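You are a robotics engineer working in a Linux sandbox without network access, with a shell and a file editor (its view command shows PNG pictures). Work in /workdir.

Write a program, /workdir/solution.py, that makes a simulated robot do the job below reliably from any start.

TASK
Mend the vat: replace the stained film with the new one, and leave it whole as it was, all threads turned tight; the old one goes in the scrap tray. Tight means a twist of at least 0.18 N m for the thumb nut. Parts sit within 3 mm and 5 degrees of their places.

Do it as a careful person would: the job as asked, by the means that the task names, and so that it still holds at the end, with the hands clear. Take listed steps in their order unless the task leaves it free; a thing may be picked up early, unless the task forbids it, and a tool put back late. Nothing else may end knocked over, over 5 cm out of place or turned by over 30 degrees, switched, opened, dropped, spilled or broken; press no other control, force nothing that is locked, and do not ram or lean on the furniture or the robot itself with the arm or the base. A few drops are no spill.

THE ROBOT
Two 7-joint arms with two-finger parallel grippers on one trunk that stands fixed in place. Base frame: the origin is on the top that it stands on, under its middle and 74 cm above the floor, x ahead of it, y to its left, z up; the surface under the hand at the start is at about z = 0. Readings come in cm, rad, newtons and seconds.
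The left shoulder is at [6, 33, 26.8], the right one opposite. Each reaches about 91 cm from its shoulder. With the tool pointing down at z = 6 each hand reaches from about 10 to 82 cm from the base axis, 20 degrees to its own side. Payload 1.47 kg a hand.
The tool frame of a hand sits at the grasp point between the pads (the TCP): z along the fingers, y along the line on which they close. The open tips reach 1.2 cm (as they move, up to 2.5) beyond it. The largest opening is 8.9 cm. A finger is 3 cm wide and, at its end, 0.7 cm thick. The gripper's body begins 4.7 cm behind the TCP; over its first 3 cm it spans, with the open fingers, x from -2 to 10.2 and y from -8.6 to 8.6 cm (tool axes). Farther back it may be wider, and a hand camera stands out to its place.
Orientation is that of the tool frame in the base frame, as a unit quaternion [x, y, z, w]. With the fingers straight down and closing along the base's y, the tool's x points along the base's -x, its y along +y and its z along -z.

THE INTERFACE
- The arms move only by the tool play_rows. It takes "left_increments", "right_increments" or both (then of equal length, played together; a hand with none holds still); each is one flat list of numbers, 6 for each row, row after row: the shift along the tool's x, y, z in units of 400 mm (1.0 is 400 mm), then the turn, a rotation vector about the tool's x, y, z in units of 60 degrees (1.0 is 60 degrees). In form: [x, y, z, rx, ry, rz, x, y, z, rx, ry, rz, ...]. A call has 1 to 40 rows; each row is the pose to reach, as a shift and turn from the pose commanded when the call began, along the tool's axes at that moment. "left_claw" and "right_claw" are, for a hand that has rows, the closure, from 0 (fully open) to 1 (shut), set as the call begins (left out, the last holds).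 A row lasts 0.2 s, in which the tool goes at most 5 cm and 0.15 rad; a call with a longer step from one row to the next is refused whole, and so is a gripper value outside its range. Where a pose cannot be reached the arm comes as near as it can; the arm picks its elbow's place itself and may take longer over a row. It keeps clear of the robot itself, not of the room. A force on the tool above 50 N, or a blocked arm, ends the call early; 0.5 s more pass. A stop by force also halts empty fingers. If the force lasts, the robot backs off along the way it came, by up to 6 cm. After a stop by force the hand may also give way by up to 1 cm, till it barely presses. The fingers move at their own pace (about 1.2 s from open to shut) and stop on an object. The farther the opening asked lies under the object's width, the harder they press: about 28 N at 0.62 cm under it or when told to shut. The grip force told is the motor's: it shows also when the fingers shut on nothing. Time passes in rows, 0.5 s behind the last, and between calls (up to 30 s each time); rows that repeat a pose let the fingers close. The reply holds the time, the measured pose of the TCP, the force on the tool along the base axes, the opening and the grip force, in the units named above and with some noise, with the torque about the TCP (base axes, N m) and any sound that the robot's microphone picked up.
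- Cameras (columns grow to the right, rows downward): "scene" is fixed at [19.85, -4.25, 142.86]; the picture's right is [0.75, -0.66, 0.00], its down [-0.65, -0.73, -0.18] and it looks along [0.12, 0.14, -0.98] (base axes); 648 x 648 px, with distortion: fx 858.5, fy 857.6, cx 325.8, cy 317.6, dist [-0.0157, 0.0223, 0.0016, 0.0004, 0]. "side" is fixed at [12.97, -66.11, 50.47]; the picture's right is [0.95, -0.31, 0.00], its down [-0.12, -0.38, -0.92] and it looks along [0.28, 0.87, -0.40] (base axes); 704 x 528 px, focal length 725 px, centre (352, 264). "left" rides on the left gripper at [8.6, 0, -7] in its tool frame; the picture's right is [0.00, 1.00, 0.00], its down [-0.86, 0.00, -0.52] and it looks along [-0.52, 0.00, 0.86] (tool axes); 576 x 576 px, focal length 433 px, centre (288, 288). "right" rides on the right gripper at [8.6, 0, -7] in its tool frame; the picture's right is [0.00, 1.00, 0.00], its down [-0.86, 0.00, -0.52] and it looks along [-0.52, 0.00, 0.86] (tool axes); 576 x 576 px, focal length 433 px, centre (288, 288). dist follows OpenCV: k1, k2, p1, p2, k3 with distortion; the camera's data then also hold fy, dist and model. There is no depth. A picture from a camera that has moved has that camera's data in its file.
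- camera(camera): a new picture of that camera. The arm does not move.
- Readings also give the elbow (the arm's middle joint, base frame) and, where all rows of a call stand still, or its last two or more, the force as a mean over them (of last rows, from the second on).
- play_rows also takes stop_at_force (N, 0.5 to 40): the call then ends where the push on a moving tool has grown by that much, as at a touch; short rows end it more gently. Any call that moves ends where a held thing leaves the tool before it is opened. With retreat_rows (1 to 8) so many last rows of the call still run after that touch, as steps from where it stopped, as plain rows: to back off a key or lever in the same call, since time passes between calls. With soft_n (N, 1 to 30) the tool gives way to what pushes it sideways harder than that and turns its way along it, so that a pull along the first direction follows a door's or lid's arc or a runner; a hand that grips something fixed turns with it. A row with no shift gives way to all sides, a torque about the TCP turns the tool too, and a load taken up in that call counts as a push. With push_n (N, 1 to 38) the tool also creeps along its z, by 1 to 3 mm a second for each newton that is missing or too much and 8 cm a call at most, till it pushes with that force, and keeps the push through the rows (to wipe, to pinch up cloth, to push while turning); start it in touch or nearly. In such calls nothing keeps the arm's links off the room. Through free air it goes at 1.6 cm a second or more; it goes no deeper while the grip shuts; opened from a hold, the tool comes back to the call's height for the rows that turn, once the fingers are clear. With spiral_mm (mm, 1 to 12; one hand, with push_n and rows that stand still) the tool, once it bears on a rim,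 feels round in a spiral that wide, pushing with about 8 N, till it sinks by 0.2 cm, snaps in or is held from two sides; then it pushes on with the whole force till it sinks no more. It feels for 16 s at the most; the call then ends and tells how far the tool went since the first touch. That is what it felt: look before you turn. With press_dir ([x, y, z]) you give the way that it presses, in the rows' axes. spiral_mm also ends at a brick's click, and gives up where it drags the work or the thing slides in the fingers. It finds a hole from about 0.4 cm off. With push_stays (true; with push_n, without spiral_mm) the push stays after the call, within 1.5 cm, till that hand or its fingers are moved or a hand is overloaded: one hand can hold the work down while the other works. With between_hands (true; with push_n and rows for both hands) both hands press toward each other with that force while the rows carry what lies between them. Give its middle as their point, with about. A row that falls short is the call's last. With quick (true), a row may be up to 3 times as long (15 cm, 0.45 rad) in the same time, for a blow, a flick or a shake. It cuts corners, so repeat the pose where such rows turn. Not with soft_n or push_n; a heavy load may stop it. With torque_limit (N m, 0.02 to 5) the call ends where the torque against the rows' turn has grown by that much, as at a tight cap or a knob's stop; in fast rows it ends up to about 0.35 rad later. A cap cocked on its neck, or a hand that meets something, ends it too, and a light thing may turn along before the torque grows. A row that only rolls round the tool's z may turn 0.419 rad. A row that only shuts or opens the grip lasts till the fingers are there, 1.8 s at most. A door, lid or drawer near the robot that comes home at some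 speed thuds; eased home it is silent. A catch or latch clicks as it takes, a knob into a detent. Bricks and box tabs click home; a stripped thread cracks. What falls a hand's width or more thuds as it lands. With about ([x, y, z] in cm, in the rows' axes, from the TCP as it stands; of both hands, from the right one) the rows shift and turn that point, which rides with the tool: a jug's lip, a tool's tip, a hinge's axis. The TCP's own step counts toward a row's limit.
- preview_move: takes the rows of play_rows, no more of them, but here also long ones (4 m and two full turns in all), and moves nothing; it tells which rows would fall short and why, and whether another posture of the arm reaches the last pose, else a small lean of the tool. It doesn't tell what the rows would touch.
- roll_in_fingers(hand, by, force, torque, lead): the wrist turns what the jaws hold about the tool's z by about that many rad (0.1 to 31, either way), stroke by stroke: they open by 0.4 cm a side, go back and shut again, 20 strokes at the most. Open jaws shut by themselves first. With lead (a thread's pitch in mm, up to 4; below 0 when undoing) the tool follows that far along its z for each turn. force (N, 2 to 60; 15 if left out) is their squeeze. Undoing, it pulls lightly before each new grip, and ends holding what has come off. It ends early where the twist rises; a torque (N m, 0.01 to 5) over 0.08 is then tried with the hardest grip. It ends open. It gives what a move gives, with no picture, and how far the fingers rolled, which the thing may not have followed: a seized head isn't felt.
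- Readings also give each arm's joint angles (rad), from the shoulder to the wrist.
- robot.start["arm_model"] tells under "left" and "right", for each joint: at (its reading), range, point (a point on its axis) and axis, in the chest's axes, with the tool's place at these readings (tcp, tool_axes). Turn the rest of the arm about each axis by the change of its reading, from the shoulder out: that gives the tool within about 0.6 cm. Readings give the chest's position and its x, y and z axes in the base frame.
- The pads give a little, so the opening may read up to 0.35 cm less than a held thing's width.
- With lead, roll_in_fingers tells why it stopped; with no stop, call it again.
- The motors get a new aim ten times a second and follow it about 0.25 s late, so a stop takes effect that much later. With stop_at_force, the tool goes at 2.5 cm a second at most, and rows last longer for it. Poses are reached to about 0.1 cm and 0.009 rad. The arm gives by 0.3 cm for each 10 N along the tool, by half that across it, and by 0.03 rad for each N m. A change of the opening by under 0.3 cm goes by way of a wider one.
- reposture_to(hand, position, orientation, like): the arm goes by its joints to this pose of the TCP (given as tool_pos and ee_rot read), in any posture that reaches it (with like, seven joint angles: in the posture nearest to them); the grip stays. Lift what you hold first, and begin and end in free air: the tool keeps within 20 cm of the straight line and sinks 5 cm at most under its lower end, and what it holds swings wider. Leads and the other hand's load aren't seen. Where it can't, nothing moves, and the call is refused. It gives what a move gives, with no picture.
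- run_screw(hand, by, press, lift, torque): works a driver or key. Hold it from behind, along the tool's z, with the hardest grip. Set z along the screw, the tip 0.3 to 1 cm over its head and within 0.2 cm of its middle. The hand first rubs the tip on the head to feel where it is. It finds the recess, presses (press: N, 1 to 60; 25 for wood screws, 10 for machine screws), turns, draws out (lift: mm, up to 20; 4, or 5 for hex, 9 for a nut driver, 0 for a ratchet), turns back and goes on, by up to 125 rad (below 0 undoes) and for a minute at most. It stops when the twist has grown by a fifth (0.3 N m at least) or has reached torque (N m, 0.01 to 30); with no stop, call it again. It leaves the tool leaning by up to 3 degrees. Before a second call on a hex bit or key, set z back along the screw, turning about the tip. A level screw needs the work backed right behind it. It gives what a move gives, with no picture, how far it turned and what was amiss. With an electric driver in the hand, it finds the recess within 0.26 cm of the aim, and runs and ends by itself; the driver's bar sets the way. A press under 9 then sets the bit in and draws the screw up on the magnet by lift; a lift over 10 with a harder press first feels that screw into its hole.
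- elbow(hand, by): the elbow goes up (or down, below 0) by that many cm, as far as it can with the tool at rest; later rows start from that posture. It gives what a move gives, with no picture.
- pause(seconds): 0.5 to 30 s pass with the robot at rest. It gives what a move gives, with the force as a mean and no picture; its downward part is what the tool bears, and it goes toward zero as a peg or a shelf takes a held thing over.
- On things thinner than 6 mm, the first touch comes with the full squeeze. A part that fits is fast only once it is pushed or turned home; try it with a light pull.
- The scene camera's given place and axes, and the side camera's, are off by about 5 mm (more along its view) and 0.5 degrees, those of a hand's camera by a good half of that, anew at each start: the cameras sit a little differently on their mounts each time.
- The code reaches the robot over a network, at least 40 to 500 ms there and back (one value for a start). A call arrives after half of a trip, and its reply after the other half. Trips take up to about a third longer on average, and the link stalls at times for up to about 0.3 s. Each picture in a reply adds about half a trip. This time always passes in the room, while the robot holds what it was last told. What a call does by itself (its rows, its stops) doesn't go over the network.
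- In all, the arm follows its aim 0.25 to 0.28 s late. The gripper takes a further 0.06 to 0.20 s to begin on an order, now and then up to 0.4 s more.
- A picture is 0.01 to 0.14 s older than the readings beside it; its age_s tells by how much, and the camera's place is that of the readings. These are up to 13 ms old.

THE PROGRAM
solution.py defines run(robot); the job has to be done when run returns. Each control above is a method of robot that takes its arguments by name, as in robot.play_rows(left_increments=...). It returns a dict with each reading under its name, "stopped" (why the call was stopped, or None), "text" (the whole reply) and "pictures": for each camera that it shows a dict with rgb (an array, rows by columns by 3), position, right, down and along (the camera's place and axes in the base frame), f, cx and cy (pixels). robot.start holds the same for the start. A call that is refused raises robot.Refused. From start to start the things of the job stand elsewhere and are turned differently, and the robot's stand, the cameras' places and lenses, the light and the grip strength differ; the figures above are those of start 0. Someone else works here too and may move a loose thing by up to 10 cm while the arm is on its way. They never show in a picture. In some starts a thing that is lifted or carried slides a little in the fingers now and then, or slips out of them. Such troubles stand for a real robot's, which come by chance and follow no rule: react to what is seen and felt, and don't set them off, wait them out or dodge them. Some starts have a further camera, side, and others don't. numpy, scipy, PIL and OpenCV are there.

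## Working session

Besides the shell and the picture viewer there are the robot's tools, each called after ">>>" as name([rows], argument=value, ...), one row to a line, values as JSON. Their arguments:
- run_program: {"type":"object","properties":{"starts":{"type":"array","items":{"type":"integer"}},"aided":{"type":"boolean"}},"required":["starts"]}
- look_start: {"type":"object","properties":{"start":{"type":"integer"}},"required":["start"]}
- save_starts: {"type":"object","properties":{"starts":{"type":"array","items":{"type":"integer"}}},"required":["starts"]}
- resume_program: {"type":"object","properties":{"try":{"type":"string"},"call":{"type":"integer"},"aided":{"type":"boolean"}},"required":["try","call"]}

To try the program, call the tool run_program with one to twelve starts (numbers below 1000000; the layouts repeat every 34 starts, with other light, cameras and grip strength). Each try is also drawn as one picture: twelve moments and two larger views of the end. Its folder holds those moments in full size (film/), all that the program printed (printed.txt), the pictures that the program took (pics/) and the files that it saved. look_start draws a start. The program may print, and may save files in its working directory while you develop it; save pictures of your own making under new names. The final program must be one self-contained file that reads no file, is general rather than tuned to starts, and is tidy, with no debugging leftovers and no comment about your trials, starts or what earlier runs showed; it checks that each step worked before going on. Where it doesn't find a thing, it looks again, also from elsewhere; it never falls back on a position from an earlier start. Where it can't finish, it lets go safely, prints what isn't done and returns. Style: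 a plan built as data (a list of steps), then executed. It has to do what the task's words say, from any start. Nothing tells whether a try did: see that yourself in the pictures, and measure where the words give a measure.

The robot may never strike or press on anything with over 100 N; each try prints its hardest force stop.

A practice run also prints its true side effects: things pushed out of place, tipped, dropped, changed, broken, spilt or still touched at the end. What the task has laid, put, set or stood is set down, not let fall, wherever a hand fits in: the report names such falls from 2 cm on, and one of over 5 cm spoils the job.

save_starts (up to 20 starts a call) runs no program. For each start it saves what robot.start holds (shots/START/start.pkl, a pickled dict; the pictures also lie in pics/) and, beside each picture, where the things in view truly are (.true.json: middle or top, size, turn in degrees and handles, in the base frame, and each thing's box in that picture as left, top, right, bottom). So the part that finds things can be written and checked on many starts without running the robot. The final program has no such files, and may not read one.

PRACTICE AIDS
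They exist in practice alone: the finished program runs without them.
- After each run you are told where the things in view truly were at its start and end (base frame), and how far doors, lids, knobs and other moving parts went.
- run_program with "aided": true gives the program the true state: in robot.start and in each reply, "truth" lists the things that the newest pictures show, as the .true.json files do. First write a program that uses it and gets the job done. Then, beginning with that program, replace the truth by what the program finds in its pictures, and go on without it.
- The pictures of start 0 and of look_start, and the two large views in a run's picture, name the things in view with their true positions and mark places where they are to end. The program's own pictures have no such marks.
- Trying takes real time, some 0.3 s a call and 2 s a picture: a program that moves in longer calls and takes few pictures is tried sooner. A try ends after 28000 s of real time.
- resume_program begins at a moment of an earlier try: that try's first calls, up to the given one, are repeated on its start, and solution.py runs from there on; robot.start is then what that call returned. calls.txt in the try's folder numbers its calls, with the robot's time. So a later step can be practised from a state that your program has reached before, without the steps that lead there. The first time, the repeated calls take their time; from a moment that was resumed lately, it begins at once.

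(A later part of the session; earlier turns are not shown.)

```bash
cd /workdir && sed -n 1,400p src/g_job.py
```

```text
# ---------------------------------------------------------------- the job

SURE, LIKELY, PLAUSIBLE = 0.75, 0.5, 0.33
SURVEY = (("right", -34), ("left", 34), ("left", 11), ("right", -11))
WIDER_SURVEY = (("right", -50), ("left", 50))
ROUGH = np.array([3, 3, 0.3, 1e-4, 1e-4, 0.3])
CALIBRATION = ((-2.1, 27, 0.2), (-1.05, 22, 0.55), (0.0, 34, 0.3), (1.05, 27, 0.0), (2.1, 25, 0.3))
HELD_FRAME = np.array([0.5, 0.03, 0.3, 0.02, 0.1, 0.005])
HELD_NUT = np.array([0.2, 0.03, 0.02, 0.003, 0.02, 1e-4])
ON_STUD = np.array([0.005, 0.005, 0.5, 1e-4, 1e-4, 1e-4])
LOOK_HEIGHT = 9.0
THREAD_TURNS, FREE_TWIST, TIGHT_TWIST = 6.0, 0.15, 0.25
SLIPS = sorted(itertools.product(np.linspace(-1.5, 1.5, 11), np.linspace(-0.18, 0.18, 13)),
               key=lambda slip: abs(slip[0]) + 5 * abs(slip[1]))
JIGGLES = (0.12, 0.15, 0.15, 0.2, 0.2, 0.25, 0.15, 0.15)


def lies_at(T, seat):
    """Whether both holes of a frame at this pose are in their places on the seat."""
    holes = [(STUD_X, 0, 0), (-STUD_X, 0, 0)]
    return any(np.linalg.norm(apply(like, holes) - apply(seat, holes), axis=1).max() < 0.35 for like in (T, T @ HALF_TURN))


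def lies_in_tray(T, tray):
    """Whether a film at this pose lies flat on the tray's floor."""
    points = apply(inverse(tray) @ T, SHAPES["stained film"].hull)
    return np.all(np.abs(points) < (*TRAY_HALF, TRAY_FLOOR + LAYER + 0.6))


def note(*words):
    pass


class Job:
    def __init__(self, robot):
        readings = dict(robot.start)
        self.hands = {name: Hand(robot, readings, name) for name in SIDES}
        self.room = Room()
        self.active = self.hands[SIDES[0]]
        self.home = None
        self.booked = {}
        self.doubted = []
        self.dropped = set()
        self.crooked = set()
        self.threaded = {}

    # ---- looking

    def survey_view(self, name, y):
        hand = self.hands[name]
        self.switch_to(hand)
        travel(hand, self.room, viewpoint((26, y, 0), 0, 48, 0.1), opening=0.5)
        return hand.look()

    def survey(self):
        """Finds the vat, the new film and the tray, and maps the bare table."""
        views = [self.survey_view(*stance) for stance in SURVEY]
        for unit in ("foot", "new film", "tray"):
            if not self.spot(views, unit):
                views += [self.survey_view(*stance) for stance in WIDER_SURVEY]
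                if not self.spot(views, unit):
                    raise Trouble(f"the {unit} is nowhere to be seen")
        self.room.read_floor(views)
        self.home = self.room.poses["foot"]

    def spot(self, views, unit):
        """Looks for a thing all over these pictures, taken from afar."""
        shape = self.room.shape(unit)
        fit = search(views, shape, [0], self.room.solids(without=self.room.members(unit)), ROUGH)
        note("spot", unit, fit)
        if fit is None or merit(fit, shape) < LIKELY:
            return False
        self.room.note(unit, raised(fit.pose, -lowest(unit, fit.pose)) if fallen(fit.pose) else at_height(fit.pose, 0))
        return True

    def switch_to(self, hand):
        """Puts the other hand out of the way."""
        if hand is not self.active:
            self.rest(self.active)
        self.active = hand

    def rest(self, hand):
        side = np.sign(hand.base[1])
        travel(hand, self.room, pointing_down((22, 52 * side, 30), side))

    def engage(self, hand):
        self.switch_to(hand)
        if hand.mount is None:
            self.calibrate(hand)

    def calibrate(self, hand):
        """Finds how the hand's camera sits on its mount by looking at the vat from several sides."""
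        room, views, poses = self.room, [], []
        shape, solids = room.shape("foot"), room.solids(without=room.pile)
        hull, heights = hand_hull(NUT_OPENING), room.heights(SIDE_MARGIN)
        for wrist, distance, pitch in CALIBRATION[::1 if hand.last_joint < 0 else -1]:
            middle = apply(room.poses["foot"], (0, 0, 2))
            away = bearing(middle - hand.base)
            stances = [viewpoint(middle, away + wrist * k, distance + more, lean)
                       for k in (1, 0.85, 0.7) for more in (0, 5) for lean in (pitch, 0.55, 0.2, 0.0)]
            costs = [strain(hand, T, hull, heights) + i for i, T in enumerate(stances)]
            if min(costs) == np.inf:
                continue
            travel(hand, room, stances[np.argmin(costs)], opening=NUT_OPENING)
            view = hand.look()
            fit = search([view], shape, [0], solids, ROUGH)
            note("calibrate", fit)
            if fit is None or merit(fit, shape) < PLAUSIBLE:
                continue
            if poses and np.linalg.norm(fit.pose[:2, 3] - poses[-1][:2, 3]) > 2:
                views, poses = [], []
            room.note("foot", at_height(fit.pose, 0))
            views.append(view)
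            poses.append(at_height(room.poses["foot"], fit.pose[2, 3]))
        if len(views) < 3:
            self.doubted.append("foot")
            raise Trouble("the vat did not show from enough sides")
        mount, T = fit_mount(views, shape, poses)
        matches = [judge([view], shape, T, solids).matched for view in views]
        note("mount", hand.name, mount[:3, 3], turn_of(mount), T, matches)
        if min(matches) < 0.6:
            raise Trouble("the views of the vat do not agree")
        hand.mount = mount
        room.note("foot", at_height(levelled(T), 0))

    def hiding(self, hand, unit):
        """All that may hide a thing from the hand's camera."""
        solids = self.room.solids(without=self.room.members(unit))
        return solids + ([(hand.pose @ hand.grip, SHAPES[hand.load].boxes)] if hand.load else [])

    def search_near(self, view, unit, solids):
        """The best fit of a thing that may have been pushed, dropped or tipped over near its last place."""
        room, known = self.room, self.room.poses[unit]
        twins = [room.pose(name)[:2, 3] for name in room.resting([unit]) if name in NUTS]

        def allowed(T):
            if np.linalg.norm((T - known)[:2, 3]) > 15:
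                return False
            if unit not in NUTS:
                return abs(wrap(yaw_of(T) - yaw_of(known), np.pi)) < 0.9
            taken = any(np.linalg.norm(T[:2, 3] - twin) < 2 for twin in twins)
            return not taken and abs(lowest(unit, T) - room.floor_under(T)) < 0.2

        if unit in NUTS:
            heights = {0, *(round(room.floor_under(floor), 1) for floor, _ in room.floors())}
            return search([view], room.shape(unit), heights, solids, LYING, allowed)
        spread, heights = (LOOSE, [0, 2, 4]) if unit in self.dropped else (LYING, [known[2, 3]])
        return search([view], room.shape(unit), heights, solids, spread, allowed)

    def sight(self, hand, view, unit):
        """Brings the pose of a thing up to date from a picture and tells whether it showed."""
        shape, solids = self.room.shape(unit), self.hiding(hand, unit)
        spread = LOOSE if unit in self.dropped and unit not in NUTS else LYING
        fit = fit_shape([view], shape, self.room.poses[unit], solids, spread)
        shown = merit(fit, shape) > PLAUSIBLE and fit.matched > 0.55
        note("sight", unit, fit)
        if merit(fit, shape) < SURE or unit in NUTS:
            other = self.search_near(view, unit, solids)
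            note("  search", other)
            if other and merit(other, shape) > LIKELY and rank(other, shape) > shown * rank(fit, shape) + 0.05:
                fit, shown = other, True
        if shown:
            self.room.note(unit, fit.pose)
        return shown

    def confirm(self, hand, unit, view=None):
        """Makes sure that a thing is where it was last seen, give or take a little."""
        before = self.room.poses[unit]
        if not self.sight(hand, view or hand.look(), unit):
            self.doubted.append(unit)
            raise Trouble(f"the {unit} is not where it was")
        step = step_between(before, self.room.poses[unit])
        if np.linalg.norm(step[:3]) > 2 or (np.linalg.norm(step[3:]) > 0.5 if unit in NUTS else abs(step[5]) > 0.1):
            self.doubted.append(unit)
            raise Trouble(f"the {unit} has moved")

    def find(self, unit):
        """Looks for a thing from above, first near its last place and then all over the table."""
        room, loaded = self.room, self.active.load is not None
        hands = [self.active] if loaded else self.hands.values()
        place, heights = at_height(room.poses[unit], 0)[:3, 3], room.heights(SIDE_MARGIN)
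        for distance, wrists in ((36, (0, 0.6, -0.6)), (40, (1.5, 2.0)), (40, (-1.5, -2.0))):
            stances = [(hand, viewpoint(place, bearing(place - hand.base) + wrist, distance - 8 * loaded, pitch))
                       for hand in hands for wrist in wrists for pitch in ((0.0,) if loaded else (0.45, 0.25, 0.05))]
            costs = [strain(hand, T, hand.hull(WIDEST), heights) + self.effort(hand) for hand, T in stances]
            if min(costs) < np.inf:
                hand, tool = stances[np.argmin(costs)]
                self.switch_to(hand)
                travel(hand, room, tool, opening=WIDEST)
                if self.sight(hand, hand.look(), unit):
                    return
        for stance in () if loaded else SURVEY + WIDER_SURVEY:
            if self.spot([self.survey_view(*stance)], unit):
                return
        raise Trouble(f"the {unit} is nowhere to be seen")

    def check_load(self, hand):
        """Looks at how the thing lies in the fingers, and returns the picture."""
        name, shape = hand.load, SHAPES[hand.load]
        if hand.empty():
            raise Trouble(f"the {name} has left the fingers")
        view, tool = hand.look(), hand.pose
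        spread = HELD_NUT if name in NUTS else HELD_FRAME
        pads = pose((0, 0, tip_reach(hand.opening) - 0.3))
        guesses = (tool @ pads @ pose((slide, 0, 0), (0, pitch, 0)) @ inverse(pads) @ hand.grip for slide, pitch in SLIPS)
        fit = best_fit([view], shape, guesses, (), spread, tool[:3, :3], 0.45 if name in NUTS else 0.72)
        note("held", name, fit, step_between(hand.grip, inverse(tool) @ fit.pose))
        if merit(fit, shape) < PLAUSIBLE:
            raise Trouble(f"the {name} does not lie in the fingers as it should")
        hand.grip = inverse(tool) @ fit.pose
        return view

    # ---- choosing

    def effort(self, hand):
        """The cost of bringing this hand to work."""
        return 15 * (hand is not self.active) + 25 * (hand.mount is None)

    def best_target(self, hand, name, grip, targets, heights):
        """The least strain at which the hand can put the thing down with this grip, and the target for it."""
        hull = hand_hull(open_width(name))
        tools = [target @ inverse(grip) for target in targets]
        costs = [strain(hand, tool, hull, heights) + abs(hand.wrist(tool)) for tool in tools]
        return min(costs), targets[np.argmin(costs)]

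    def grasp_chooser(self, name):
        """A function that gives the cost, the hand and the grasp that suit both the thing's place and a target."""
        room, hull = self.room, hand_hull(open_width(name))
        heights = room.heights(0.4, without=room.members(room.unit(name)))
        at_targets = room.heights(0.4, without=[*room.pile, name])
        options = []
        if self.active.load == name:
            options.append((0, self.active, inverse(self.active.grip)))
        else:
            T = room.pose(name)
            for hand, grasp in itertools.product(self.hands.values(), righting_grasps(T) if fallen(T) else grasps(name)):
                cost = strain(hand, T @ grasp, hull, heights) + abs(hand.wrist(T @ grasp)) + self.effort(hand)
                cost += 8 * abs(pitch_of(T @ grasp)) if name in NUTS else 3 * abs(abs(grasp[0, 3]) - 1.8)
                options.append((cost, hand, grasp))
        options.sort(key=lambda option: option[0])

        def choose(targets):
            best = (np.inf, None, None)
            for cost, hand, grasp in options:
                if cost < best[0]:
                    cost += self.best_target(hand, name, inverse(grasp), targets, at_targets)[0]
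                    best = min(best, (cost, hand, grasp), key=lambda option: option[0])
            return best

        return choose

    def book(self, names, booked):
        """Places on the table for all these things, or None if there is no room for them."""
        if not names:
            return booked
        name, room = names[0], self.room
        near = (self.active.pose if self.active.load == name else room.pose(name))[:3, 3]
        spots = list(itertools.islice(free_spots(room, name, near, booked), 30))
        choose = self.grasp_chooser(name)
        costs = [choose(like_poses(name, spot)[::4 if name in NUTS else 1])[0] + 0.5 * i for i, spot in enumerate(spots)]
        for i in np.argsort(costs)[:1 if name in NUTS else 3]:
            rest = self.book(names[1:], {**booked, name: spots[i]}) if costs[i] < np.inf else None
            if rest:
                return rest
        return None

    def parking_place(self, name):
        """The place booked for the thing; all places are booked anew if it is no longer free."""
        spot = self.booked.get(name)
        if spot is not None:
            spare = self.room.spare_room({}, without=[name])
            if on_floor(spare, apply(spot, SHAPES[name].hull)).min() > 1.5:
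                return spot
        waiting = [other for other in ("wall", "seal", *NUTS) if other in self.room.pile and other != name]
        order = sorted([name, *waiting], key=lambda other: other in NUTS)
        self.booked = self.book(order, {}) or self.book([name], {}) or {}
        note("booked", self.booked)
        if name not in self.booked:
            raise Trouble(f"there is no room on the table for the {name}")
        return self.booked[name]

    # ---- handling

    def descend(self, hand, goal):
        if hand.feel(goal, 4.0, stride=0.5):
            self.doubted += [unit for unit, T in self.room.poses.items() if np.linalg.norm((T - goal)[:2, 3]) < 30]
            raise Trouble(f"the {hand.name} hand met something on its way down")

    def reach_for(self, hand, name, grasp):
        """Puts the open fingers round the thing, after a look at it from above."""
        self.engage(hand)
        room = self.room
        travel(hand, room, backed(room.pose(name) @ grasp, LOOK_HEIGHT), opening=open_width(name))
        self.confirm(hand, room.unit(name))
        tool = room.pose(name) @ grasp
        if hand.in_reach(straight(hand.pose, tool)) < 1:
            hand.failures.append(tool)
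            raise Trouble(f"the {name} is out of the {hand.name} hand's reach")
        hand.move(backed(tool, LOOK_HEIGHT - 3))
        self.descend(hand, raised(tool, 0.25))
        hand.settle(tool, 0.07)

    def take_hold(self, name, targets):
        """Grips the thing so that it can be taken to one of the targets, and returns the hand."""
        cost, hand, grasp = self.grasp_chooser(name)(targets)
        if cost == np.inf:
            raise Trouble(f"no hand can take the {name} to its place")
        self.reach_for(hand, name, grasp)
        hand.set_opening(max(0.0, held_width(name) - 1.0))
        if abs(hand.opening - held_width(name)) > 0.4:
            raise Trouble(f"the fingers did not close on the {name}")
        hand.grip = inverse(grasp) if name in NUTS else inverse(hand.pose) @ self.room.pose(name)
        return hand

    def lift(self, hand, name):
        """Lifts the gripped thing; if it is on the studs, it goes straight along them."""
        room, start, resting = self.room, hand.pose, hand.pose @ hand.grip
        hand.load = name
        on_studs = np.linalg.norm((resting - room.seat(name))[:2, 3]) < 0.8
        if on_studs and tilt_of(resting) > 0.03:
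            hand.move(levelled(resting) @ inverse(hand.grip), stride=0.2)
        points = apply(resting, SHAPES[name].hull)
        top = STUD_TOP if on_studs else on_floor(room.heights(0.3, without=[name]), points).max()
        rise = top + TOP_MARGIN + 0.4 - points[:, 2].min()
        if hand.feel(raised(hand.pose, rise), 9.0, stride=0.5) and not hand.empty():
            hand.move(start, stride=0.5)
            hand.load = None
            raise Trouble(f"the {name} does not come free")
        room.take(name)
        self.dropped.discard(name)
        view = self.check_load(hand)
        if on_studs:
            self.confirm(hand, "foot", view)

    def fetch(self, name, targets):
        """Picks the thing up, unless it is held already; returns the hand and the target that suits its grip."""
        hand = self.active
        if hand.load is None:
            if name in NUTS and name in self.room.pile:
                hand = self.unscrew(name)
            else:
                hand = self.take_hold(name, targets)
                self.lift(hand, name)
        heights = self.room.heights(0.4, without=self.room.pile)
        cost, target = self.best_target(hand, name, hand.grip, targets, heights)
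        if cost == np.inf:
            raise Trouble(f"the {hand.name} hand cannot take the {name} to its place")
        return hand, target

    def carry(self, hand, target, height):
        """Brings the load over the target, to this height, and returns a picture from there."""
        travel(hand, self.room, at_height(target, height) @ inverse(hand.grip))
        return self.check_load(hand)

    def let_go(self, hand, name):
        hand.set_opening(open_width(name))
        hand.load = None
        hand.move(backed(hand.pose, LOOK_HEIGHT))

    def set_down(self, hand, target):
        """Lowers the load, which hangs over the target, until it touches, and lets go."""
        name, tool = hand.load, target @ inverse(hand.grip)
        self.descend(hand, raised(tool, 0.7))
        if not hand.feel(raised(tool, -0.8), 2.0, stride=0.12) or hand.empty():
            raise Trouble(f"the {name} met nothing to stand on")
        self.room.poses[name] = target
        self.let_go(hand, name)
        self.confirm(hand, name)

    def transfer(self, name, targets):
        """Takes the thing to the one of these poses on the table that suits the hand best."""
        hand, target = self.fetch(name, targets)
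        self.carry(hand, target, CARRY_HEIGHT + target[2, 3])
        self.set_down(hand, target)

    def stand_up(self, name):
        """Gets a fallen nut upright on the bare table, by way of lying in the open if one grip will not do."""
        room = self.room
        for _ in range(4):
            hand = self.active
            if hand.load == name:
                T, askew = hand.pose @ hand.grip, abs(hand.grip[2, 0]) > 0.3 or hand.grip[2, 2] > 0
            else:
                T, askew = room.pose(name), fallen(room.pose(name))
            if not askew:
                return
            booked = {other: spot for other, spot in self.booked.items() if other in room.pile}
            spots = list(itertools.islice(free_spots(room, name, T[:3, 3], booked), 12))[::2]
            choose = self.grasp_chooser(name)
            ways = [[like @ rest for spot in spots for like in like_poses(name, spot)]
                    for rest in (UPRIGHT, ON_SIDE, TIPPING, ON_HEAD)]
            costs = [choose(targets)[0] + 40 * i for i, targets in enumerate(ways)]
            note("stand up", T, costs)
            self.transfer(name, ways[np.argmin(costs)])
        raise Trouble(f"the {name} does not stay upright")

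    def uncover(self, name):
        """Puts aside any nut that lies on a loose frame or leans over it."""
        room = self.room
        for nut in NUTS:
```

```bash
cd /workdir && sed -n 400,750p src/g_job.py; cat dbg.py e14.py
```

```text
        for nut in NUTS:
            if name in room.poses and nut in room.poses:
                covered = footprint(room.poses[name], SHAPES[name].bounds(0), 0.3)
                if on_floor(covered, apply(room.poses[nut], SHAPES[nut].hull)).any():
                    self.dropped.add(nut)
                    self.put_aside(nut)

    def move_vat(self, goal):
        """Takes the whole vat by its wall and moves it just above the table."""
        room = self.room
        hand = self.take_hold("wall", [goal @ pose(SEATS["wall"])])
        grip = inverse(hand.pose) @ room.poses["foot"]
        tool = goal @ inverse(grip)
        if hand.in_reach(straight(hand.pose, tool)) < 1:
            hand.failures.append(hand.pose)
            raise Trouble(f"the {hand.name} hand cannot move the vat that far")
        stopped = hand.play(straight(hand.pose, raised(hand.pose, 1.0), 0.25))
        stopped = stopped or hand.feel(raised(tool, 1.0), 15.0, stride=0.5)
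        if not stopped:
            hand.settle(raised(tool, 0.7), 0.1)
        hand.move(at_height(hand.pose, tool[2, 3]), stride=0.2)
        room.note("foot", at_height(levelled(hand.pose @ grip), 0))
        self.let_go(hand, "wall")
        self.confirm(hand, "foot")
        if stopped:
            self.doubted += list(room.poses)
            raise Trouble("the vat did not get to its place")

    def aim_at_seat(self, hand, view, target):
        """The seat nearest to the target, from the foot's own edges in the picture."""
        room = self.room
        offset = inverse(room.poses["foot"]) @ target
        self.confirm(hand, "foot", view)
        solids = self.hiding(hand, "foot") + [(room.seat(part), SHAPES[part].boxes) for part in room.pile[1:]]
        fit = fit_shape([view], SHAPES["foot"], room.poses["foot"], solids, reaches=(3, 2, 2, 2))
        note("foot alone", fit, step_between(room.poses["foot"], fit.pose))
        if fit.matched > 0.5 and fit.seen > 60:
            room.note("foot", fit.pose)
        return room.poses["foot"] @ offset

    def slip_over_studs(self, hand, target):
        """Works the load down the studs, past their ends and shoulders, until it bears at the target."""
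        name = hand.load
        target = self.aim_at_seat(hand, self.carry(hand, target, STUD_TOP + 1.6), target)
        tool = target @ inverse(hand.grip)
        hand.settle(raised(tool, STUD_TOP + 0.35 - target[2, 3]), 0.05, lever=0 if name in NUTS else 10)
        for radius in JIGGLES:
            hand.feel(raised(tool, -0.5), 2.5, stride=0.12)
            before = hand.pose[2, 3]
            hand.jiggle(tool, radius)
            note("insert", before - tool[2, 3], step_between(tool, hand.pose))
            if hand.empty():
                raise Trouble(f"the {name} has left the fingers")
            if hand.pose[2, 3] < tool[2, 3] + 0.3 and hand.pose[2, 3] > before - 0.2:
                return
        raise Trouble(f"the {name} sticks on the studs")

    def check_seated(self, hand, name):
        """Makes sure that the topmost frame lies flat on the pile and does not hang on a stud."""
        room, view = self.room, hand.look()
        self.confirm(hand, "foot", view)
        seat, lifts = room.seat(name), (0, 0.3, 0.6, 1.0, 1.5, 2.0, 2.4)
        guesses = [seat @ pose((0, 0, lift * (1 - abs(end) / 2)), (0, end * lift / (2 * STUD_X), 0))
                   for lift in lifts for end in (0, 1, -1)]
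        fit = best_fit([view], SHAPES[name], guesses, room.solids(without=room.pile), LOOSE)
        note("seated", fit, step_between(seat, fit.pose))
        if not lies_at(fit.pose, seat):
            room.take(name)
            room.poses[name] = fit.pose
            self.dropped.add(name)
            raise Trouble(f"the {name} does not lie flat on the pile")

    # ---- nuts

    def best_sweep(self, name):
        """The hand that can turn the nut with the fewest strokes, and the ends of its wrist's sweep."""
        room = self.room
        position = apply(room.seat(name), grasps(name)[0][:3, 3])
        heights, options = room.heights(0.8, without=room.pile), []
        for hand in self.hands.values():
            low, high = free_sweep(hand, position, heights)
            tool = pointing_down(position, bearing(position - hand.base) + (low + high) / 2)
            cost = strain(hand, tool, hand_hull(NUT_OPENING), heights) + self.effort(hand)
            options.append((cost + 100 / (high - low + 1e-3) if high - low > 0.6 else np.inf, hand, (low, high)))
        cost, hand, sweep = min(options, key=lambda option: option[0])
        note("sweep", name, cost, hand.name, sweep)
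        if cost == np.inf:
            raise Trouble(f"no hand can turn the {name}")
        return hand, sweep

    def nut_poses(self, hand, name, sweep):
        """The nut in its seat, turned to several angles that a hand with this sweep can grasp it at."""
        seat = self.room.seat(name)[:3, 3]
        wrists = np.linspace(max(sweep[0] + 0.1, -2.0), min(sweep[1] - 0.1, 2.0), 7)
        return [flat(*seat, bearing(seat - hand.base) + wrist) for wrist in wrists]

    def reach_for_nut(self, name):
        """Puts the fingers round a nut on its stud; returns the hand and its sweep."""
        room, grasp = self.room, grasps(name)[0]
        hand, sweep = self.best_sweep(name)
        self.engage(hand)
        heights = room.heights(0.4, without=room.pile)
        _, nut = self.best_target(hand, name, inverse(grasp), self.nut_poses(hand, name, sweep), heights)
        self.reach_for(hand, name, inverse(room.seat(name)) @ nut @ grasp)
        return hand, sweep

    def turn_left(self, hand, sweep, way):
        """How far the hand can still turn clockwise (way 1) or back (way -1)."""
        wrist = hand.wrist(hand.pose, hand.last_joint)
        return max(0.0, min(way * (wrist - sweep[way < 0]), 2.9 + way * hand.last_joint))

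    def free_turn(self, hand, angle):
        """As much of this turn about the tool's axis as the arm can make."""
        share = hand.in_reach([hand.pose @ flat(0, 0, 0, a) for a in np.linspace(0, angle, 16)[1:]])
        return angle if share == 1 else angle * max(share - 0.05, 0)

    def stroke(self, hand, sweep, way, most=np.inf, **options):
        """Turns the nut as far as the wrist allows, after winding back with open fingers if that gains much.
        Returns the angle and whether the stroke was stopped."""
        back = self.turn_left(hand, sweep, -way)
        if self.turn_left(hand, sweep, way) < min(back, most):
            if hand.roll(self.free_turn(hand, -way * back), NUT_OPENING):
                raise Trouble("the hand was stopped while it turned back")
        angle, before = min(most, self.turn_left(hand, sweep, way)), hand.wrist(hand.pose, hand.last_joint)
        stopped = hand.roll(self.free_turn(hand, way * max(angle, 0.05)), 2 * KNOB_RADIUS - 0.9, THREAD_PITCH, **options)
        if abs(hand.opening - 2 * KNOB_RADIUS) > 0.4:
            raise Trouble("the fingers are not on the nut")
        return way * (before - hand.wrist(hand.pose, hand.last_joint)), stopped

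    def unscrew(self, name):
        """Turns the nut off its stud and lifts it; returns the hand that holds it."""
        hand, sweep = self.reach_for_nut(name)
        turned, needed = 0.0, 2 * np.pi * (THREAD_TURNS + 0.4)
        for _ in range(100):
            angle, stopped = self.stroke(hand, sweep, -1, most=needed - turned + 0.3)
            turned += angle
            if stopped or turned > 2 * np.pi * (THREAD_TURNS + 4):
                break
            if turned >= needed:
                start = hand.pose
                if not hand.feel(raised(start, 0.5), 3.0, stride=0.1):
                    hand.grip = inverse(grasps(name)[0])
                    self.lift(hand, name)
                    return hand
                hand.move(start)
                needed += 2 * np.pi * 0.7
        raise Trouble(f"the {name} does not come off its stud")

    def run_down(self, hand, name, sweep):
        """Turns the nut along the free part of its thread."""
        stops = 0
        while (left := 2 * np.pi * THREAD_TURNS - self.threaded[name]) > 0.1 and stops < 3:
            angle, stopped = self.stroke(hand, sweep, 1, most=left, torque_limit=FREE_TWIST)
            self.threaded[name] += max(angle, 0.05)
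            stops += stopped is not None

    def check_home(self, hand, name):
        """Makes sure that the nut has gone all the way down to the wall's ear."""
        room, view = self.room, hand.look()
        self.confirm(hand, "foot", view)
        seat = room.seat(name)
        guesses = [raised(seat, lift) for lift in (0, 0.3, 0.6)]
        fit = best_fit([view], SHAPES[name], guesses, room.solids(without=[name]), ON_STUD)
        note("home", fit, step_between(seat, fit.pose))
        if fit.pose[2, 3] > seat[2, 3] + 0.35:
            self.crooked.add(name)
            raise Trouble(f"the {name} has jammed on its thread")

    # ---- the steps of the plan

    def make_room(self):
        """Moves the vat out if it stands too near the robot for its nuts to be turned."""
        room, hands = self.room, self.hands.values()
        if crowding(hands, room.poses["foot"]) <= 0:
            return
        choose = self.grasp_chooser("wall")
        for goal in roomy_places(hands, room)[:40]:
            if choose([goal @ pose(SEATS["wall"])])[0] < np.inf:
                note("move to", goal)
                return self.move_vat(goal)

    def put_back(self):
        """Moves the vat to where it stood."""
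        for _ in range(2):
            step = step_between(self.room.poses["foot"], self.home)
            if np.linalg.norm(step[:2]) > 0.3 or abs(step[5]) > 0.03:
                self.move_vat(self.home)

    def put_aside(self, name):
        """Sets the part down on a bare place of the table."""
        if name in NUTS:
            self.stand_up(name)
        if name not in self.room.poses or name in self.dropped:
            self.transfer(name, like_poses(name, self.parking_place(name)))

    def scrap(self, name):
        """Lays the part in the tray."""
        room = self.room
        if name in room.poses and lies_in_tray(room.poses[name], room.poses["tray"]):
            return
        targets = [T for y in (1, -1) for T in like_poses(name, room.poses["tray"] @ pose((0, y, TRAY_FLOOR)))]
        hand, target = self.fetch(name, targets)
        offset = inverse(room.poses["tray"]) @ target
        self.confirm(hand, "tray", self.carry(hand, target, CARRY_HEIGHT + 0.5))
        self.set_down(hand, room.poses["tray"] @ offset)
        if not lies_in_tray(room.poses[name], room.poses["tray"]):
            raise Trouble(f"the {name} does not lie in the tray")

    def stack(self, name):
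        """Puts the frame over the studs, onto the pile."""
        room = self.room
        if name not in room.pile:
            self.uncover(name)
            hand, target = self.fetch(name, like_poses(name, room.seat(name))[:2 if "film" in name else 1])
            self.slip_over_studs(hand, target)
            room.add_to_pile(name)
            self.let_go(hand, name)
            self.check_seated(hand, name)

    def screw_on(self, name):
        """Puts the nut on its stud, unless it is there, and runs it down to the wall's ear."""
        room = self.room
        if name in room.pile and name not in self.crooked:
            hand, sweep = self.reach_for_nut(name)
        else:
            self.stand_up(name)
            hand, sweep = self.best_sweep(name)
            self.engage(hand)
            hand, target = self.fetch(name, self.nut_poses(hand, name, sweep))
            self.crooked.discard(name)
            self.slip_over_studs(hand, at_height(target, THREAD_TOP))
            room.add_to_pile(name)
            hand.load, self.threaded[name] = None, 0.0
        self.run_down(hand, name, sweep)
        self.let_go(hand, name)
        self.check_home(hand, name)

    def tighten(self, name):
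        """Turns the nut in short strokes until it bears more than enough twist in two of them running."""
        hand, sweep = self.reach_for_nut(name)
        twists = [0.0]
        while len(twists) < 50 and (len(twists) < 3 or np.mean(twists[-2:]) < TIGHT_TWIST):
            self.stroke(hand, sweep, 1, most=0.1 if twists[-1] > FREE_TWIST else 0.2)
            twists.append(hand.twist)
        note("twists", twists)
        self.let_go(hand, name)
        self.confirm(hand, "foot")
        if np.mean(twists[-2:]) < TIGHT_TWIST:
            raise Trouble(f"the {name} does not get tight")

    def stand_clear(self):
        self.rest(self.active)

    # ---- when a step fails

    def give_up(self):
        """Sets down whatever is held and takes the hand away, as far as that can be done."""
        for action in (self.recover, self.unload, self.lower_load, self.recover, self.stand_clear):
            try:
                action()
            except Trouble as trouble:
                print(f"letting go: {trouble}")

    def unload(self):
        """Sets the load on the table, from where it can be taken with a new grip."""
        if self.active.load:
            self.put_aside(self.active.load)

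    def lower_load(self):
        """Lowers the load where it is until it bears, and lets go."""
        hand = self.active
        if hand.load:
            hand.feel(at_height(hand.pose, 2), 3.0, stride=0.3)
            self.let_go(hand, hand.load)

    def recover(self):
        """Gets the hand into free air after a step has failed, and finds what is in doubt."""
        hand, room = self.active, self.room
        if hand.load and hand.empty():
            room.take(hand.load)
            room.poses[hand.load] = at_height(levelled(hand.pose @ hand.grip), 0)
            self.doubted[:0] = [hand.load, "foot"]
            self.dropped.add(hand.load)
            hand.load = None
        if hand.load is None:
            hand.set_opening(min(max(hand.opening + 1.3, 2.3), WIDEST))
        hand.feel(at_height(hand.pose, max(hand.pose[2, 3], 12)), 15.0, stride=0.5)
        while self.doubted:
            unit = self.doubted[0]
            if unit in room.poses:
                self.find(unit)
            self.doubted = [other for other in self.doubted if other != unit]
        for name in self.dropped - set(NUTS):
            if lies_at(room.poses[name], room.seat(name)):
                room.add_to_pile(name)
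                self.dropped.remove(name)


PLAN = [
    ("look over the table", Job.survey, ()),
    ("make room round the vat", Job.make_room, ()),
    ("take off the first nut", Job.put_aside, ("first nut",)),
    ("take off the second nut", Job.put_aside, ("second nut",)),
    ("take off the wall", Job.put_aside, ("wall",)),
    ("take off the seal", Job.put_aside, ("seal",)),
    ("look at the scrap tray", Job.find, ("tray",)),
    ("lay the stained film in the scrap tray", Job.scrap, ("stained film",)),
    ("put on the new film", Job.stack, ("new film",)),
    ("put on the seal", Job.stack, ("seal",)),
    ("put on the wall", Job.stack, ("wall",)),
    ("screw on the first nut", Job.screw_on, ("first nut",)),
    ("screw on the second nut", Job.screw_on, ("second nut",)),
    ("tighten the second nut", Job.tighten, ("second nut",)),
    ("tighten the first nut", Job.tighten, ("first nut",)),
    ("put the vat back in its place", Job.put_back, ()),
    ("look at the stained film again", Job.find, ("stained film",)),
    ("see that the stained film is in the tray", Job.scrap, ("stained film",)),
    ("look over the mended vat", Job.find, ("foot",)),
    ("take the hands away", Job.stand_clear, ()),
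]
ATTEMPTS, NEW_GRIP_AT = 8, (2, 5)


def carry_out(job, title, step, arguments):
    """Tries a step of the plan several times, and tells whether it worked."""
    for attempt in range(ATTEMPTS):
        try:
            if attempt:
                job.recover()
            if attempt in NEW_GRIP_AT:
                job.unload()
            step(job, *arguments)
            return True
        except Trouble as trouble:
            print(f"{title}: {trouble}")
            note("TROUBLE", trouble)
    return False


def run(robot):
    job = Job(robot)
    for index, (title, step, arguments) in enumerate(PLAN):
        note("STEP", title)
        if not carry_out(job, title, step, arguments):
            job.give_up()
            print("Not done: " + "; ".join(title for title, _, _ in PLAN[index:]))
            return
    print("The vat is mended.")
# ---- development only
import pickle as _pk
_N = [0]
_LOG = open('log.txt', 'w')
def _fmt(w):
    if isinstance(w, Fit): return '%s m%.2f n%d c%.2f' % (_fmt(w.pose), w.matched, w.seen, w.coloured)
    if isinstance(w, dict): return '{' + ', '.join(k + ' ' + _fmt(v) for k, v in w.items()) + '}'
    if isinstance(w, np.ndarray) and w.shape == (4, 4): return '<%.2f %.2f %.2f y%.1f t%.1f>' % (*w[:3, 3], np.degrees(yaw_of(w)), np.degrees(tilt_of(w)))
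    if isinstance(w, np.ndarray) and w.shape == (6,): return '(%.2f %.2f %.2f | %.2f %.2f %.2f)' % (*w[:3], *np.degrees(w[3:]))
    if isinstance(w, (np.ndarray, list, tuple)): return str(np.round(np.array(w, float), 3).tolist())
    if isinstance(w, float): return '%.2f' % w
    return str(w)
def note(*words):
    _LOG.write(' '.join(_fmt(w) for w in words) + '\n'); _LOG.flush()
def _dlook(self):
    r = self.robot.camera(camera=self.name); pic = r["pictures"][self.name]
    _N[0] += 1
    tr = r.get('truth')
    _pk.dump(dict(pic=pic, p=self.reading('tool_pos'), q=self.reading('ee_rot'), op=self.opening, truth=tr, mount=self.mount, hand=self.name, load=self.load, grip=self.grip, poses=dict(_J[0].room.poses) if _J else None, pile=list(_J[0].room.pile) if _J else None), open('%02d_%s.pkl' % (_N[0], self.name), 'wb'))
    note('  [pic %d %s]' % (_N[0], self.name), '' if not tr else '; '.join('%s %s y%d%s' % (t['name'].replace('vat ', '').replace(' frame', '').replace('thumb ', '').replace(' film', '').replace('scrap ', ''), ' '.join('%.1f' % c for c in t['centre'][:2] + t['foot_top_z'][:1]), t['yaw'], ' t%d' % t['tilt'] if t['tilt'] else '') for t in tr if 'centre' in t and t['name'] in ('vat foot', 'thumb nut', 'vat wall', 'seal frame', 'stained film', 'new film', 'scrap tray')))
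    return View(pic, self.mount, self.pose, self.opening, [(self.pose @ self.grip, MEMBRANE[None])] if self.load == "new film" else [])
Hand.look = _dlook
_J = []
_init = Job.__init__
def _dinit(self, robot): _init(self, robot); _J.append(self)
Job.__init__ = _dinit
_call = Hand.call
def _dcall(self, control, **a):
    s = _call(self, control, **a); r = self.readings; n = self.name; T = self.pose
    opts = ' '.join('%s=%s' % (k.replace(n + '_', '').replace('stop_at_', ''), round(v, 2) if isinstance(v, float) else v) for k, v in a.items() if not k.endswith('increments') and k not in ('hand', 'orientation', 'like'))
    snd = [l for l in r['text'].split('\n') if not l.startswith(('left_', 'right_', 'chest', 't:', 'stopped', 'left joints', 'right joints'))]
    note('    %6.1f %s %s%d %s p %s psi %.2f tilt %.1f F %s T %s op %.2f/%d J %s %s %s' % (r['t'], n[0], control[:4], len(a.get(n + '_increments', [])) // 6, opts, r[n + '_tool_pos'], np.degrees(wrap(side_of(T))), 180 - np.degrees(tilt_of(T)), r[n + '_ft_force'], r[n + '_torque'], self.opening, r[n + '_gripper_force'], np.round(r[n + '_joint angles'], 1)[[0, 2, 6]].tolist(), 'STOP ' + s if s else '', snd or ''))
    return s
Hand.call = _dcall
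# nuts off, on, tightened; then probe
def tr(h):
    r = h.robot.camera(camera=h.name)
    note('  TRUTH', '; '.join('%s %s y%s' % (t['name'][-4:], t['centre'][:2], t['yaw']) for t in r.get('truth') or [] if t['name'] in ('vat foot', 'vat wall')))
def probe(job, name):
    h, sweep = job.reach_for_nut(name); tw = []
    job.stroke(h, sweep, -1, most=0.05)
    for i in range(10):
        job.stroke(h, sweep, -1, most=0.06); tw.append(h.twist)
    note('LOOSEN', name, tw)
    for i in range(3): job.stroke(h, sweep, 1, most=0.2)
    job.let_go(h, name)
def drop(job, name, where, z, pitch):
    h, _ = job.fetch(name, like_poses(name, where))
    tool = pointing_down((*where[:2, 3], z + 4.8), bearing(where[:3, 3] - h.base) + 1.0, pitch)
    travel(h, job.room, tool)
    h.set_opening(4.5); h.set_opening(1.0)
    job.recover()
def drops(job, name, k):
    rng = np.random.default_rng(k + int(job.home[0, 3] * 100))
    if k % 3 == 2: where = job.room.poses['foot'] @ pose((rng.uniform(-3, 3), rng.uniform(-1.5, 1.5), 0))
    else: where = list(itertools.islice(free_spots(job.room, name, job.room.poses['foot'][:3, 3] + (10, 0, 0), {}), 12))[rng.integers(12)]
    if job.active.load is None and not fallen(job.room.pose(name)):
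        drop(job, name, where, 6.5, rng.uniform(0.2, 0.8))
PLAN = PLAN[:4] + [s for k in range(4) for s in (('drop', drops, (NUTS[k % 2], k)), ('stand', Job.put_aside, (NUTS[k % 2],)))] + PLAN[11:15] + [('probe', probe, (n,)) for n in NUTS[::-1]]
```

```bash
cd /workdir && ls runs | tail -8; cat runs/024_start2/printed.txt | head -20; grep -n "STEP\|TROUBLE\|stand up\|sweep\|spot " runs/024_start2/log.txt | cut -c1-200 | head -50; grep -n "STEP\|TROUBLE\|stand up\|sweep\|spot \|preview" runs/024_start9/log.txt | cut -c1-220 | head -60
```

```text
022_start1
022_start3
022_start9
023_start1
024_start0
024_start1
024_start2
024_start9
drop: no hand can take the first nut to its place
drop: no hand can take the first nut to its place
drop: no hand can take the first nut to its place
drop: no hand can take the first nut to its place
drop: no hand can take the first nut to its place
drop: no hand can take the first nut to its place
drop: no hand can take the first nut to its place
drop: no hand can take the first nut to its place
Not done: drop; stand; drop; stand; screw on the first nut; screw on the second nut; tighten the second nut; tighten the first nut; probe; probe
1:STEP look over the table
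14:spot foot <15.79 -14.27 -0.38 y138.6 t0.0> m0.91 n1202 c0.93
15:spot new film <34.69 -38.66 -0.04 y13.9 t0.0> m0.98 n466 c0.98
16:spot tray <34.86 13.98 -0.09 y0.1 t0.0> m0.95 n133 c0.98
17:STEP make room round the vat
55:STEP take off the first nut
57:sweep first nut 23.52 right [-2.9, 2.9]
101:STEP take off the second nut
102:sweep second nut 17.58 right [-2.9, 2.9]
147:STEP drop
172:STEP stand
173:stand up <46.54 -18.11 0.68 y-127.5 t75.4> [7.866, 40.632, 82.699, inf]
195:STEP drop
219:STEP stand
220:stand up <31.26 -12.51 0.68 y-156.3 t75.4> [121.718, 40.323, 82.399, inf]
243:stand up <40.05 3.01 0.68 y-135.0 t75.4> [7.3, 40.06, 82.141, inf]
266:STEP drop
267:TROUBLE no hand can take the first nut to its place
270:TROUBLE no hand can take the first nut to its place
273:TROUBLE no hand can take the first nut to its place
276:TROUBLE no hand can take the first nut to its place
279:TROUBLE no hand can take the first nut to its place
282:TROUBLE no hand can take the first nut to its place
285:TROUBLE no hand can take the first nut to its place
288:TROUBLE no hand can take the first nut to its place
1:STEP look over the table
14:spot foot <18.76 -11.10 0.32 y102.1 t0.0> m0.93 n1198 c0.91
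15:spot new film <31.97 -22.43 -0.15 y28.8 t0.0> m0.98 n509 c0.98
16:spot tray <34.76 24.11 0.67 y0.4 t0.0> m0.95 n232 c0.99
17:STEP make room round the vat
51:STEP take off the first nut
53:sweep first nut 17.24 right [-2.9, 2.9]
93:STEP take off the second nut
94:sweep second nut 17.24 right [-2.9, 2.9]
131:STEP drop
156:STEP stand
157:stand up <34.21 -1.42 0.68 y72.6 t75.4> [8.673, 40.567, 83.134, inf]
179:STEP drop
203:STEP stand
208:TROUBLE the second nut has moved
215:stand up <40.43 -17.14 0.78 y115.9 t75.4> [22.439, 50.22, 94.125, inf]
239:STEP drop
244:preview right hand would fall short: row 2, 3 (row 2: the arm would meet the other arm; short by 2.0 cm and 0.0 rad; another posture of the arm reaches the last pose)
245:TROUBLE the first nut is out of the right hand's reach
248:preview right hand would fall short: row 10, 11, 12, 13, 14, 15, 16, 17 (row 10: joint 6, 7 at its end (1 is at the shoulder); short by 2.6 cm and 0.105 rad; another posture of the arm reaches the last pose)
249:preview right hand would fall short: row 7, 8, 9, 10, 11, 12, 13, 14, 15, 16, 17 (row 7: joint 6, 7 at its end (1 is at the shoulder); short by 0.8 cm and 0.035 rad; another posture of the arm reaches the last pose)
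250:preview right hand would fall short: row 5, 6, 7, 8, 9, 10, 11, 12, 13, 14, 15, 16, 17 (row 5: joint 6, 7 at its end (1 is at the shoulder); short by 0.7 cm and 0.035 rad; another posture of the arm reaches the last 
251:TROUBLE there is no clear way for the right hand
258:preview right hand would fall short: row 2, 3 (row 2: the arm would meet the other arm; short by 2.8 cm and 0.0 rad; another posture of the arm reaches the last pose)
259:TROUBLE the first nut is out of the right hand's reach
266:preview right hand would fall short: row 2, 3 (row 2: the arm would meet the other arm; short by 2.0 cm and 0.0 rad; another posture of the arm reaches the last pose)
267:TROUBLE the first nut is out of the right hand's reach
312:STEP stand
313:stand up <25.70 -3.04 1.68 y-135.3 t75.4> [126.931, 154.999, 199.995, inf]
320:TROUBLE the left hand met something on its way down
338:stand up <25.71 -3.01 1.68 y-135.0 t75.4> [127.396, 155.063, 200.508, inf]
345:TROUBLE the left hand met something on its way down
362:stand up <25.72 -3.02 1.68 y-135.0 t75.4> [127.411, 155.063, 200.52, inf]
369:TROUBLE the left hand met something on its way down
386:stand up <25.71 -3.04 1.68 y-134.8 t75.4> [126.957, 155.025, 200.097, inf]
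393:TROUBLE the left hand met something on its way down
410:stand up <25.72 -3.00 1.68 y-134.8 t75.4> [126.959, 155.026, 200.089, inf]
417:TROUBLE the left hand met something on its way down
434:stand up <25.70 -3.04 1.68 y-135.0 t75.4> [127.412, 155.065, 200.527, inf]
435:preview left hand would fall short: row 11 (row 11: the arm would meet the robot's body; short by 1.3 cm and 0.122 rad; another posture of the arm reaches the last pose)
436:preview left hand would fall short: row 14 (row 14: the arm would meet the robot's body; short by 1.0 cm and 0.122 rad; another posture of the arm reaches the last pose)
437:preview left hand would fall short: row 11 (row 11: the arm would meet the robot's body; short by 1.0 cm and 0.052 rad; another posture of the arm reaches the last pose)
438:preview left hand would fall short: row 14 (row 14: the arm would meet the robot's body; short by 2.9 cm and 0.105 rad; another posture of the arm reaches the last pose)
439:TROUBLE there is no clear way for the left hand
442:stand up <25.70 -3.04 1.68 y-135.0 t75.4> [139.35, 156.786, 201.623, inf]
443:preview left hand would fall short: row 11 (row 11: the arm would meet the robot's body; short by 1.2 cm and 0.122 rad; another posture of the arm reaches the last pose)
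444:preview left hand would fall short: row 14 (row 14: the arm would meet the robot's body; short by 1.0 cm and 0.122 rad; another posture of the arm reaches the last pose)
445:preview left hand would fall short: row 11 (row 11: the arm would meet the robot's body; short by 1.0 cm and 0.052 rad; another posture of the arm reaches the last pose)
446:preview left hand would fall short: row 14 (row 14: the arm would meet the robot's body; short by 2.9 cm and 0.105 rad; another posture of the arm reaches the last pose)
447:TROUBLE there is no clear way for the left hand
450:stand up <25.70 -3.04 1.68 y-135.0 t75.4> [144.785, 156.835, 201.627, inf]
451:preview left hand would fall short: row 11, 12, 13, 14, 15, 16 (row 11: the arm would meet the robot's body; short by 1.0 cm and 0.087 rad; no clear posture reaches the last pose from here; it does with the tool turn
452:preview left hand would fall short: row 5, 6, 9, 15, 16, 17 (row 5: the arm would meet the robot's body; short by 2.5 cm and 0.105 rad; no clear posture reaches the last pose from here; it does with the tool turned b
453:preview left hand would fall short: row 7, 8, 9, 10, 11, 12, 13, 14, 15, 16, 17 (row 7: joint 1, 2 at its end (1 is at the shoulder); short by 2.0 cm and 0.122 rad; no clear posture reaches the last pose from here; i
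454:preview left hand would fall short: row 12, 13, 14, 15, 16, 17 (row 12: the arm would meet the robot's body; short by 1.8 cm and 0.087 rad; no clear posture reaches the last pose from here; it does with the tool turn
455:TROUBLE there is no clear way for the left hand
```

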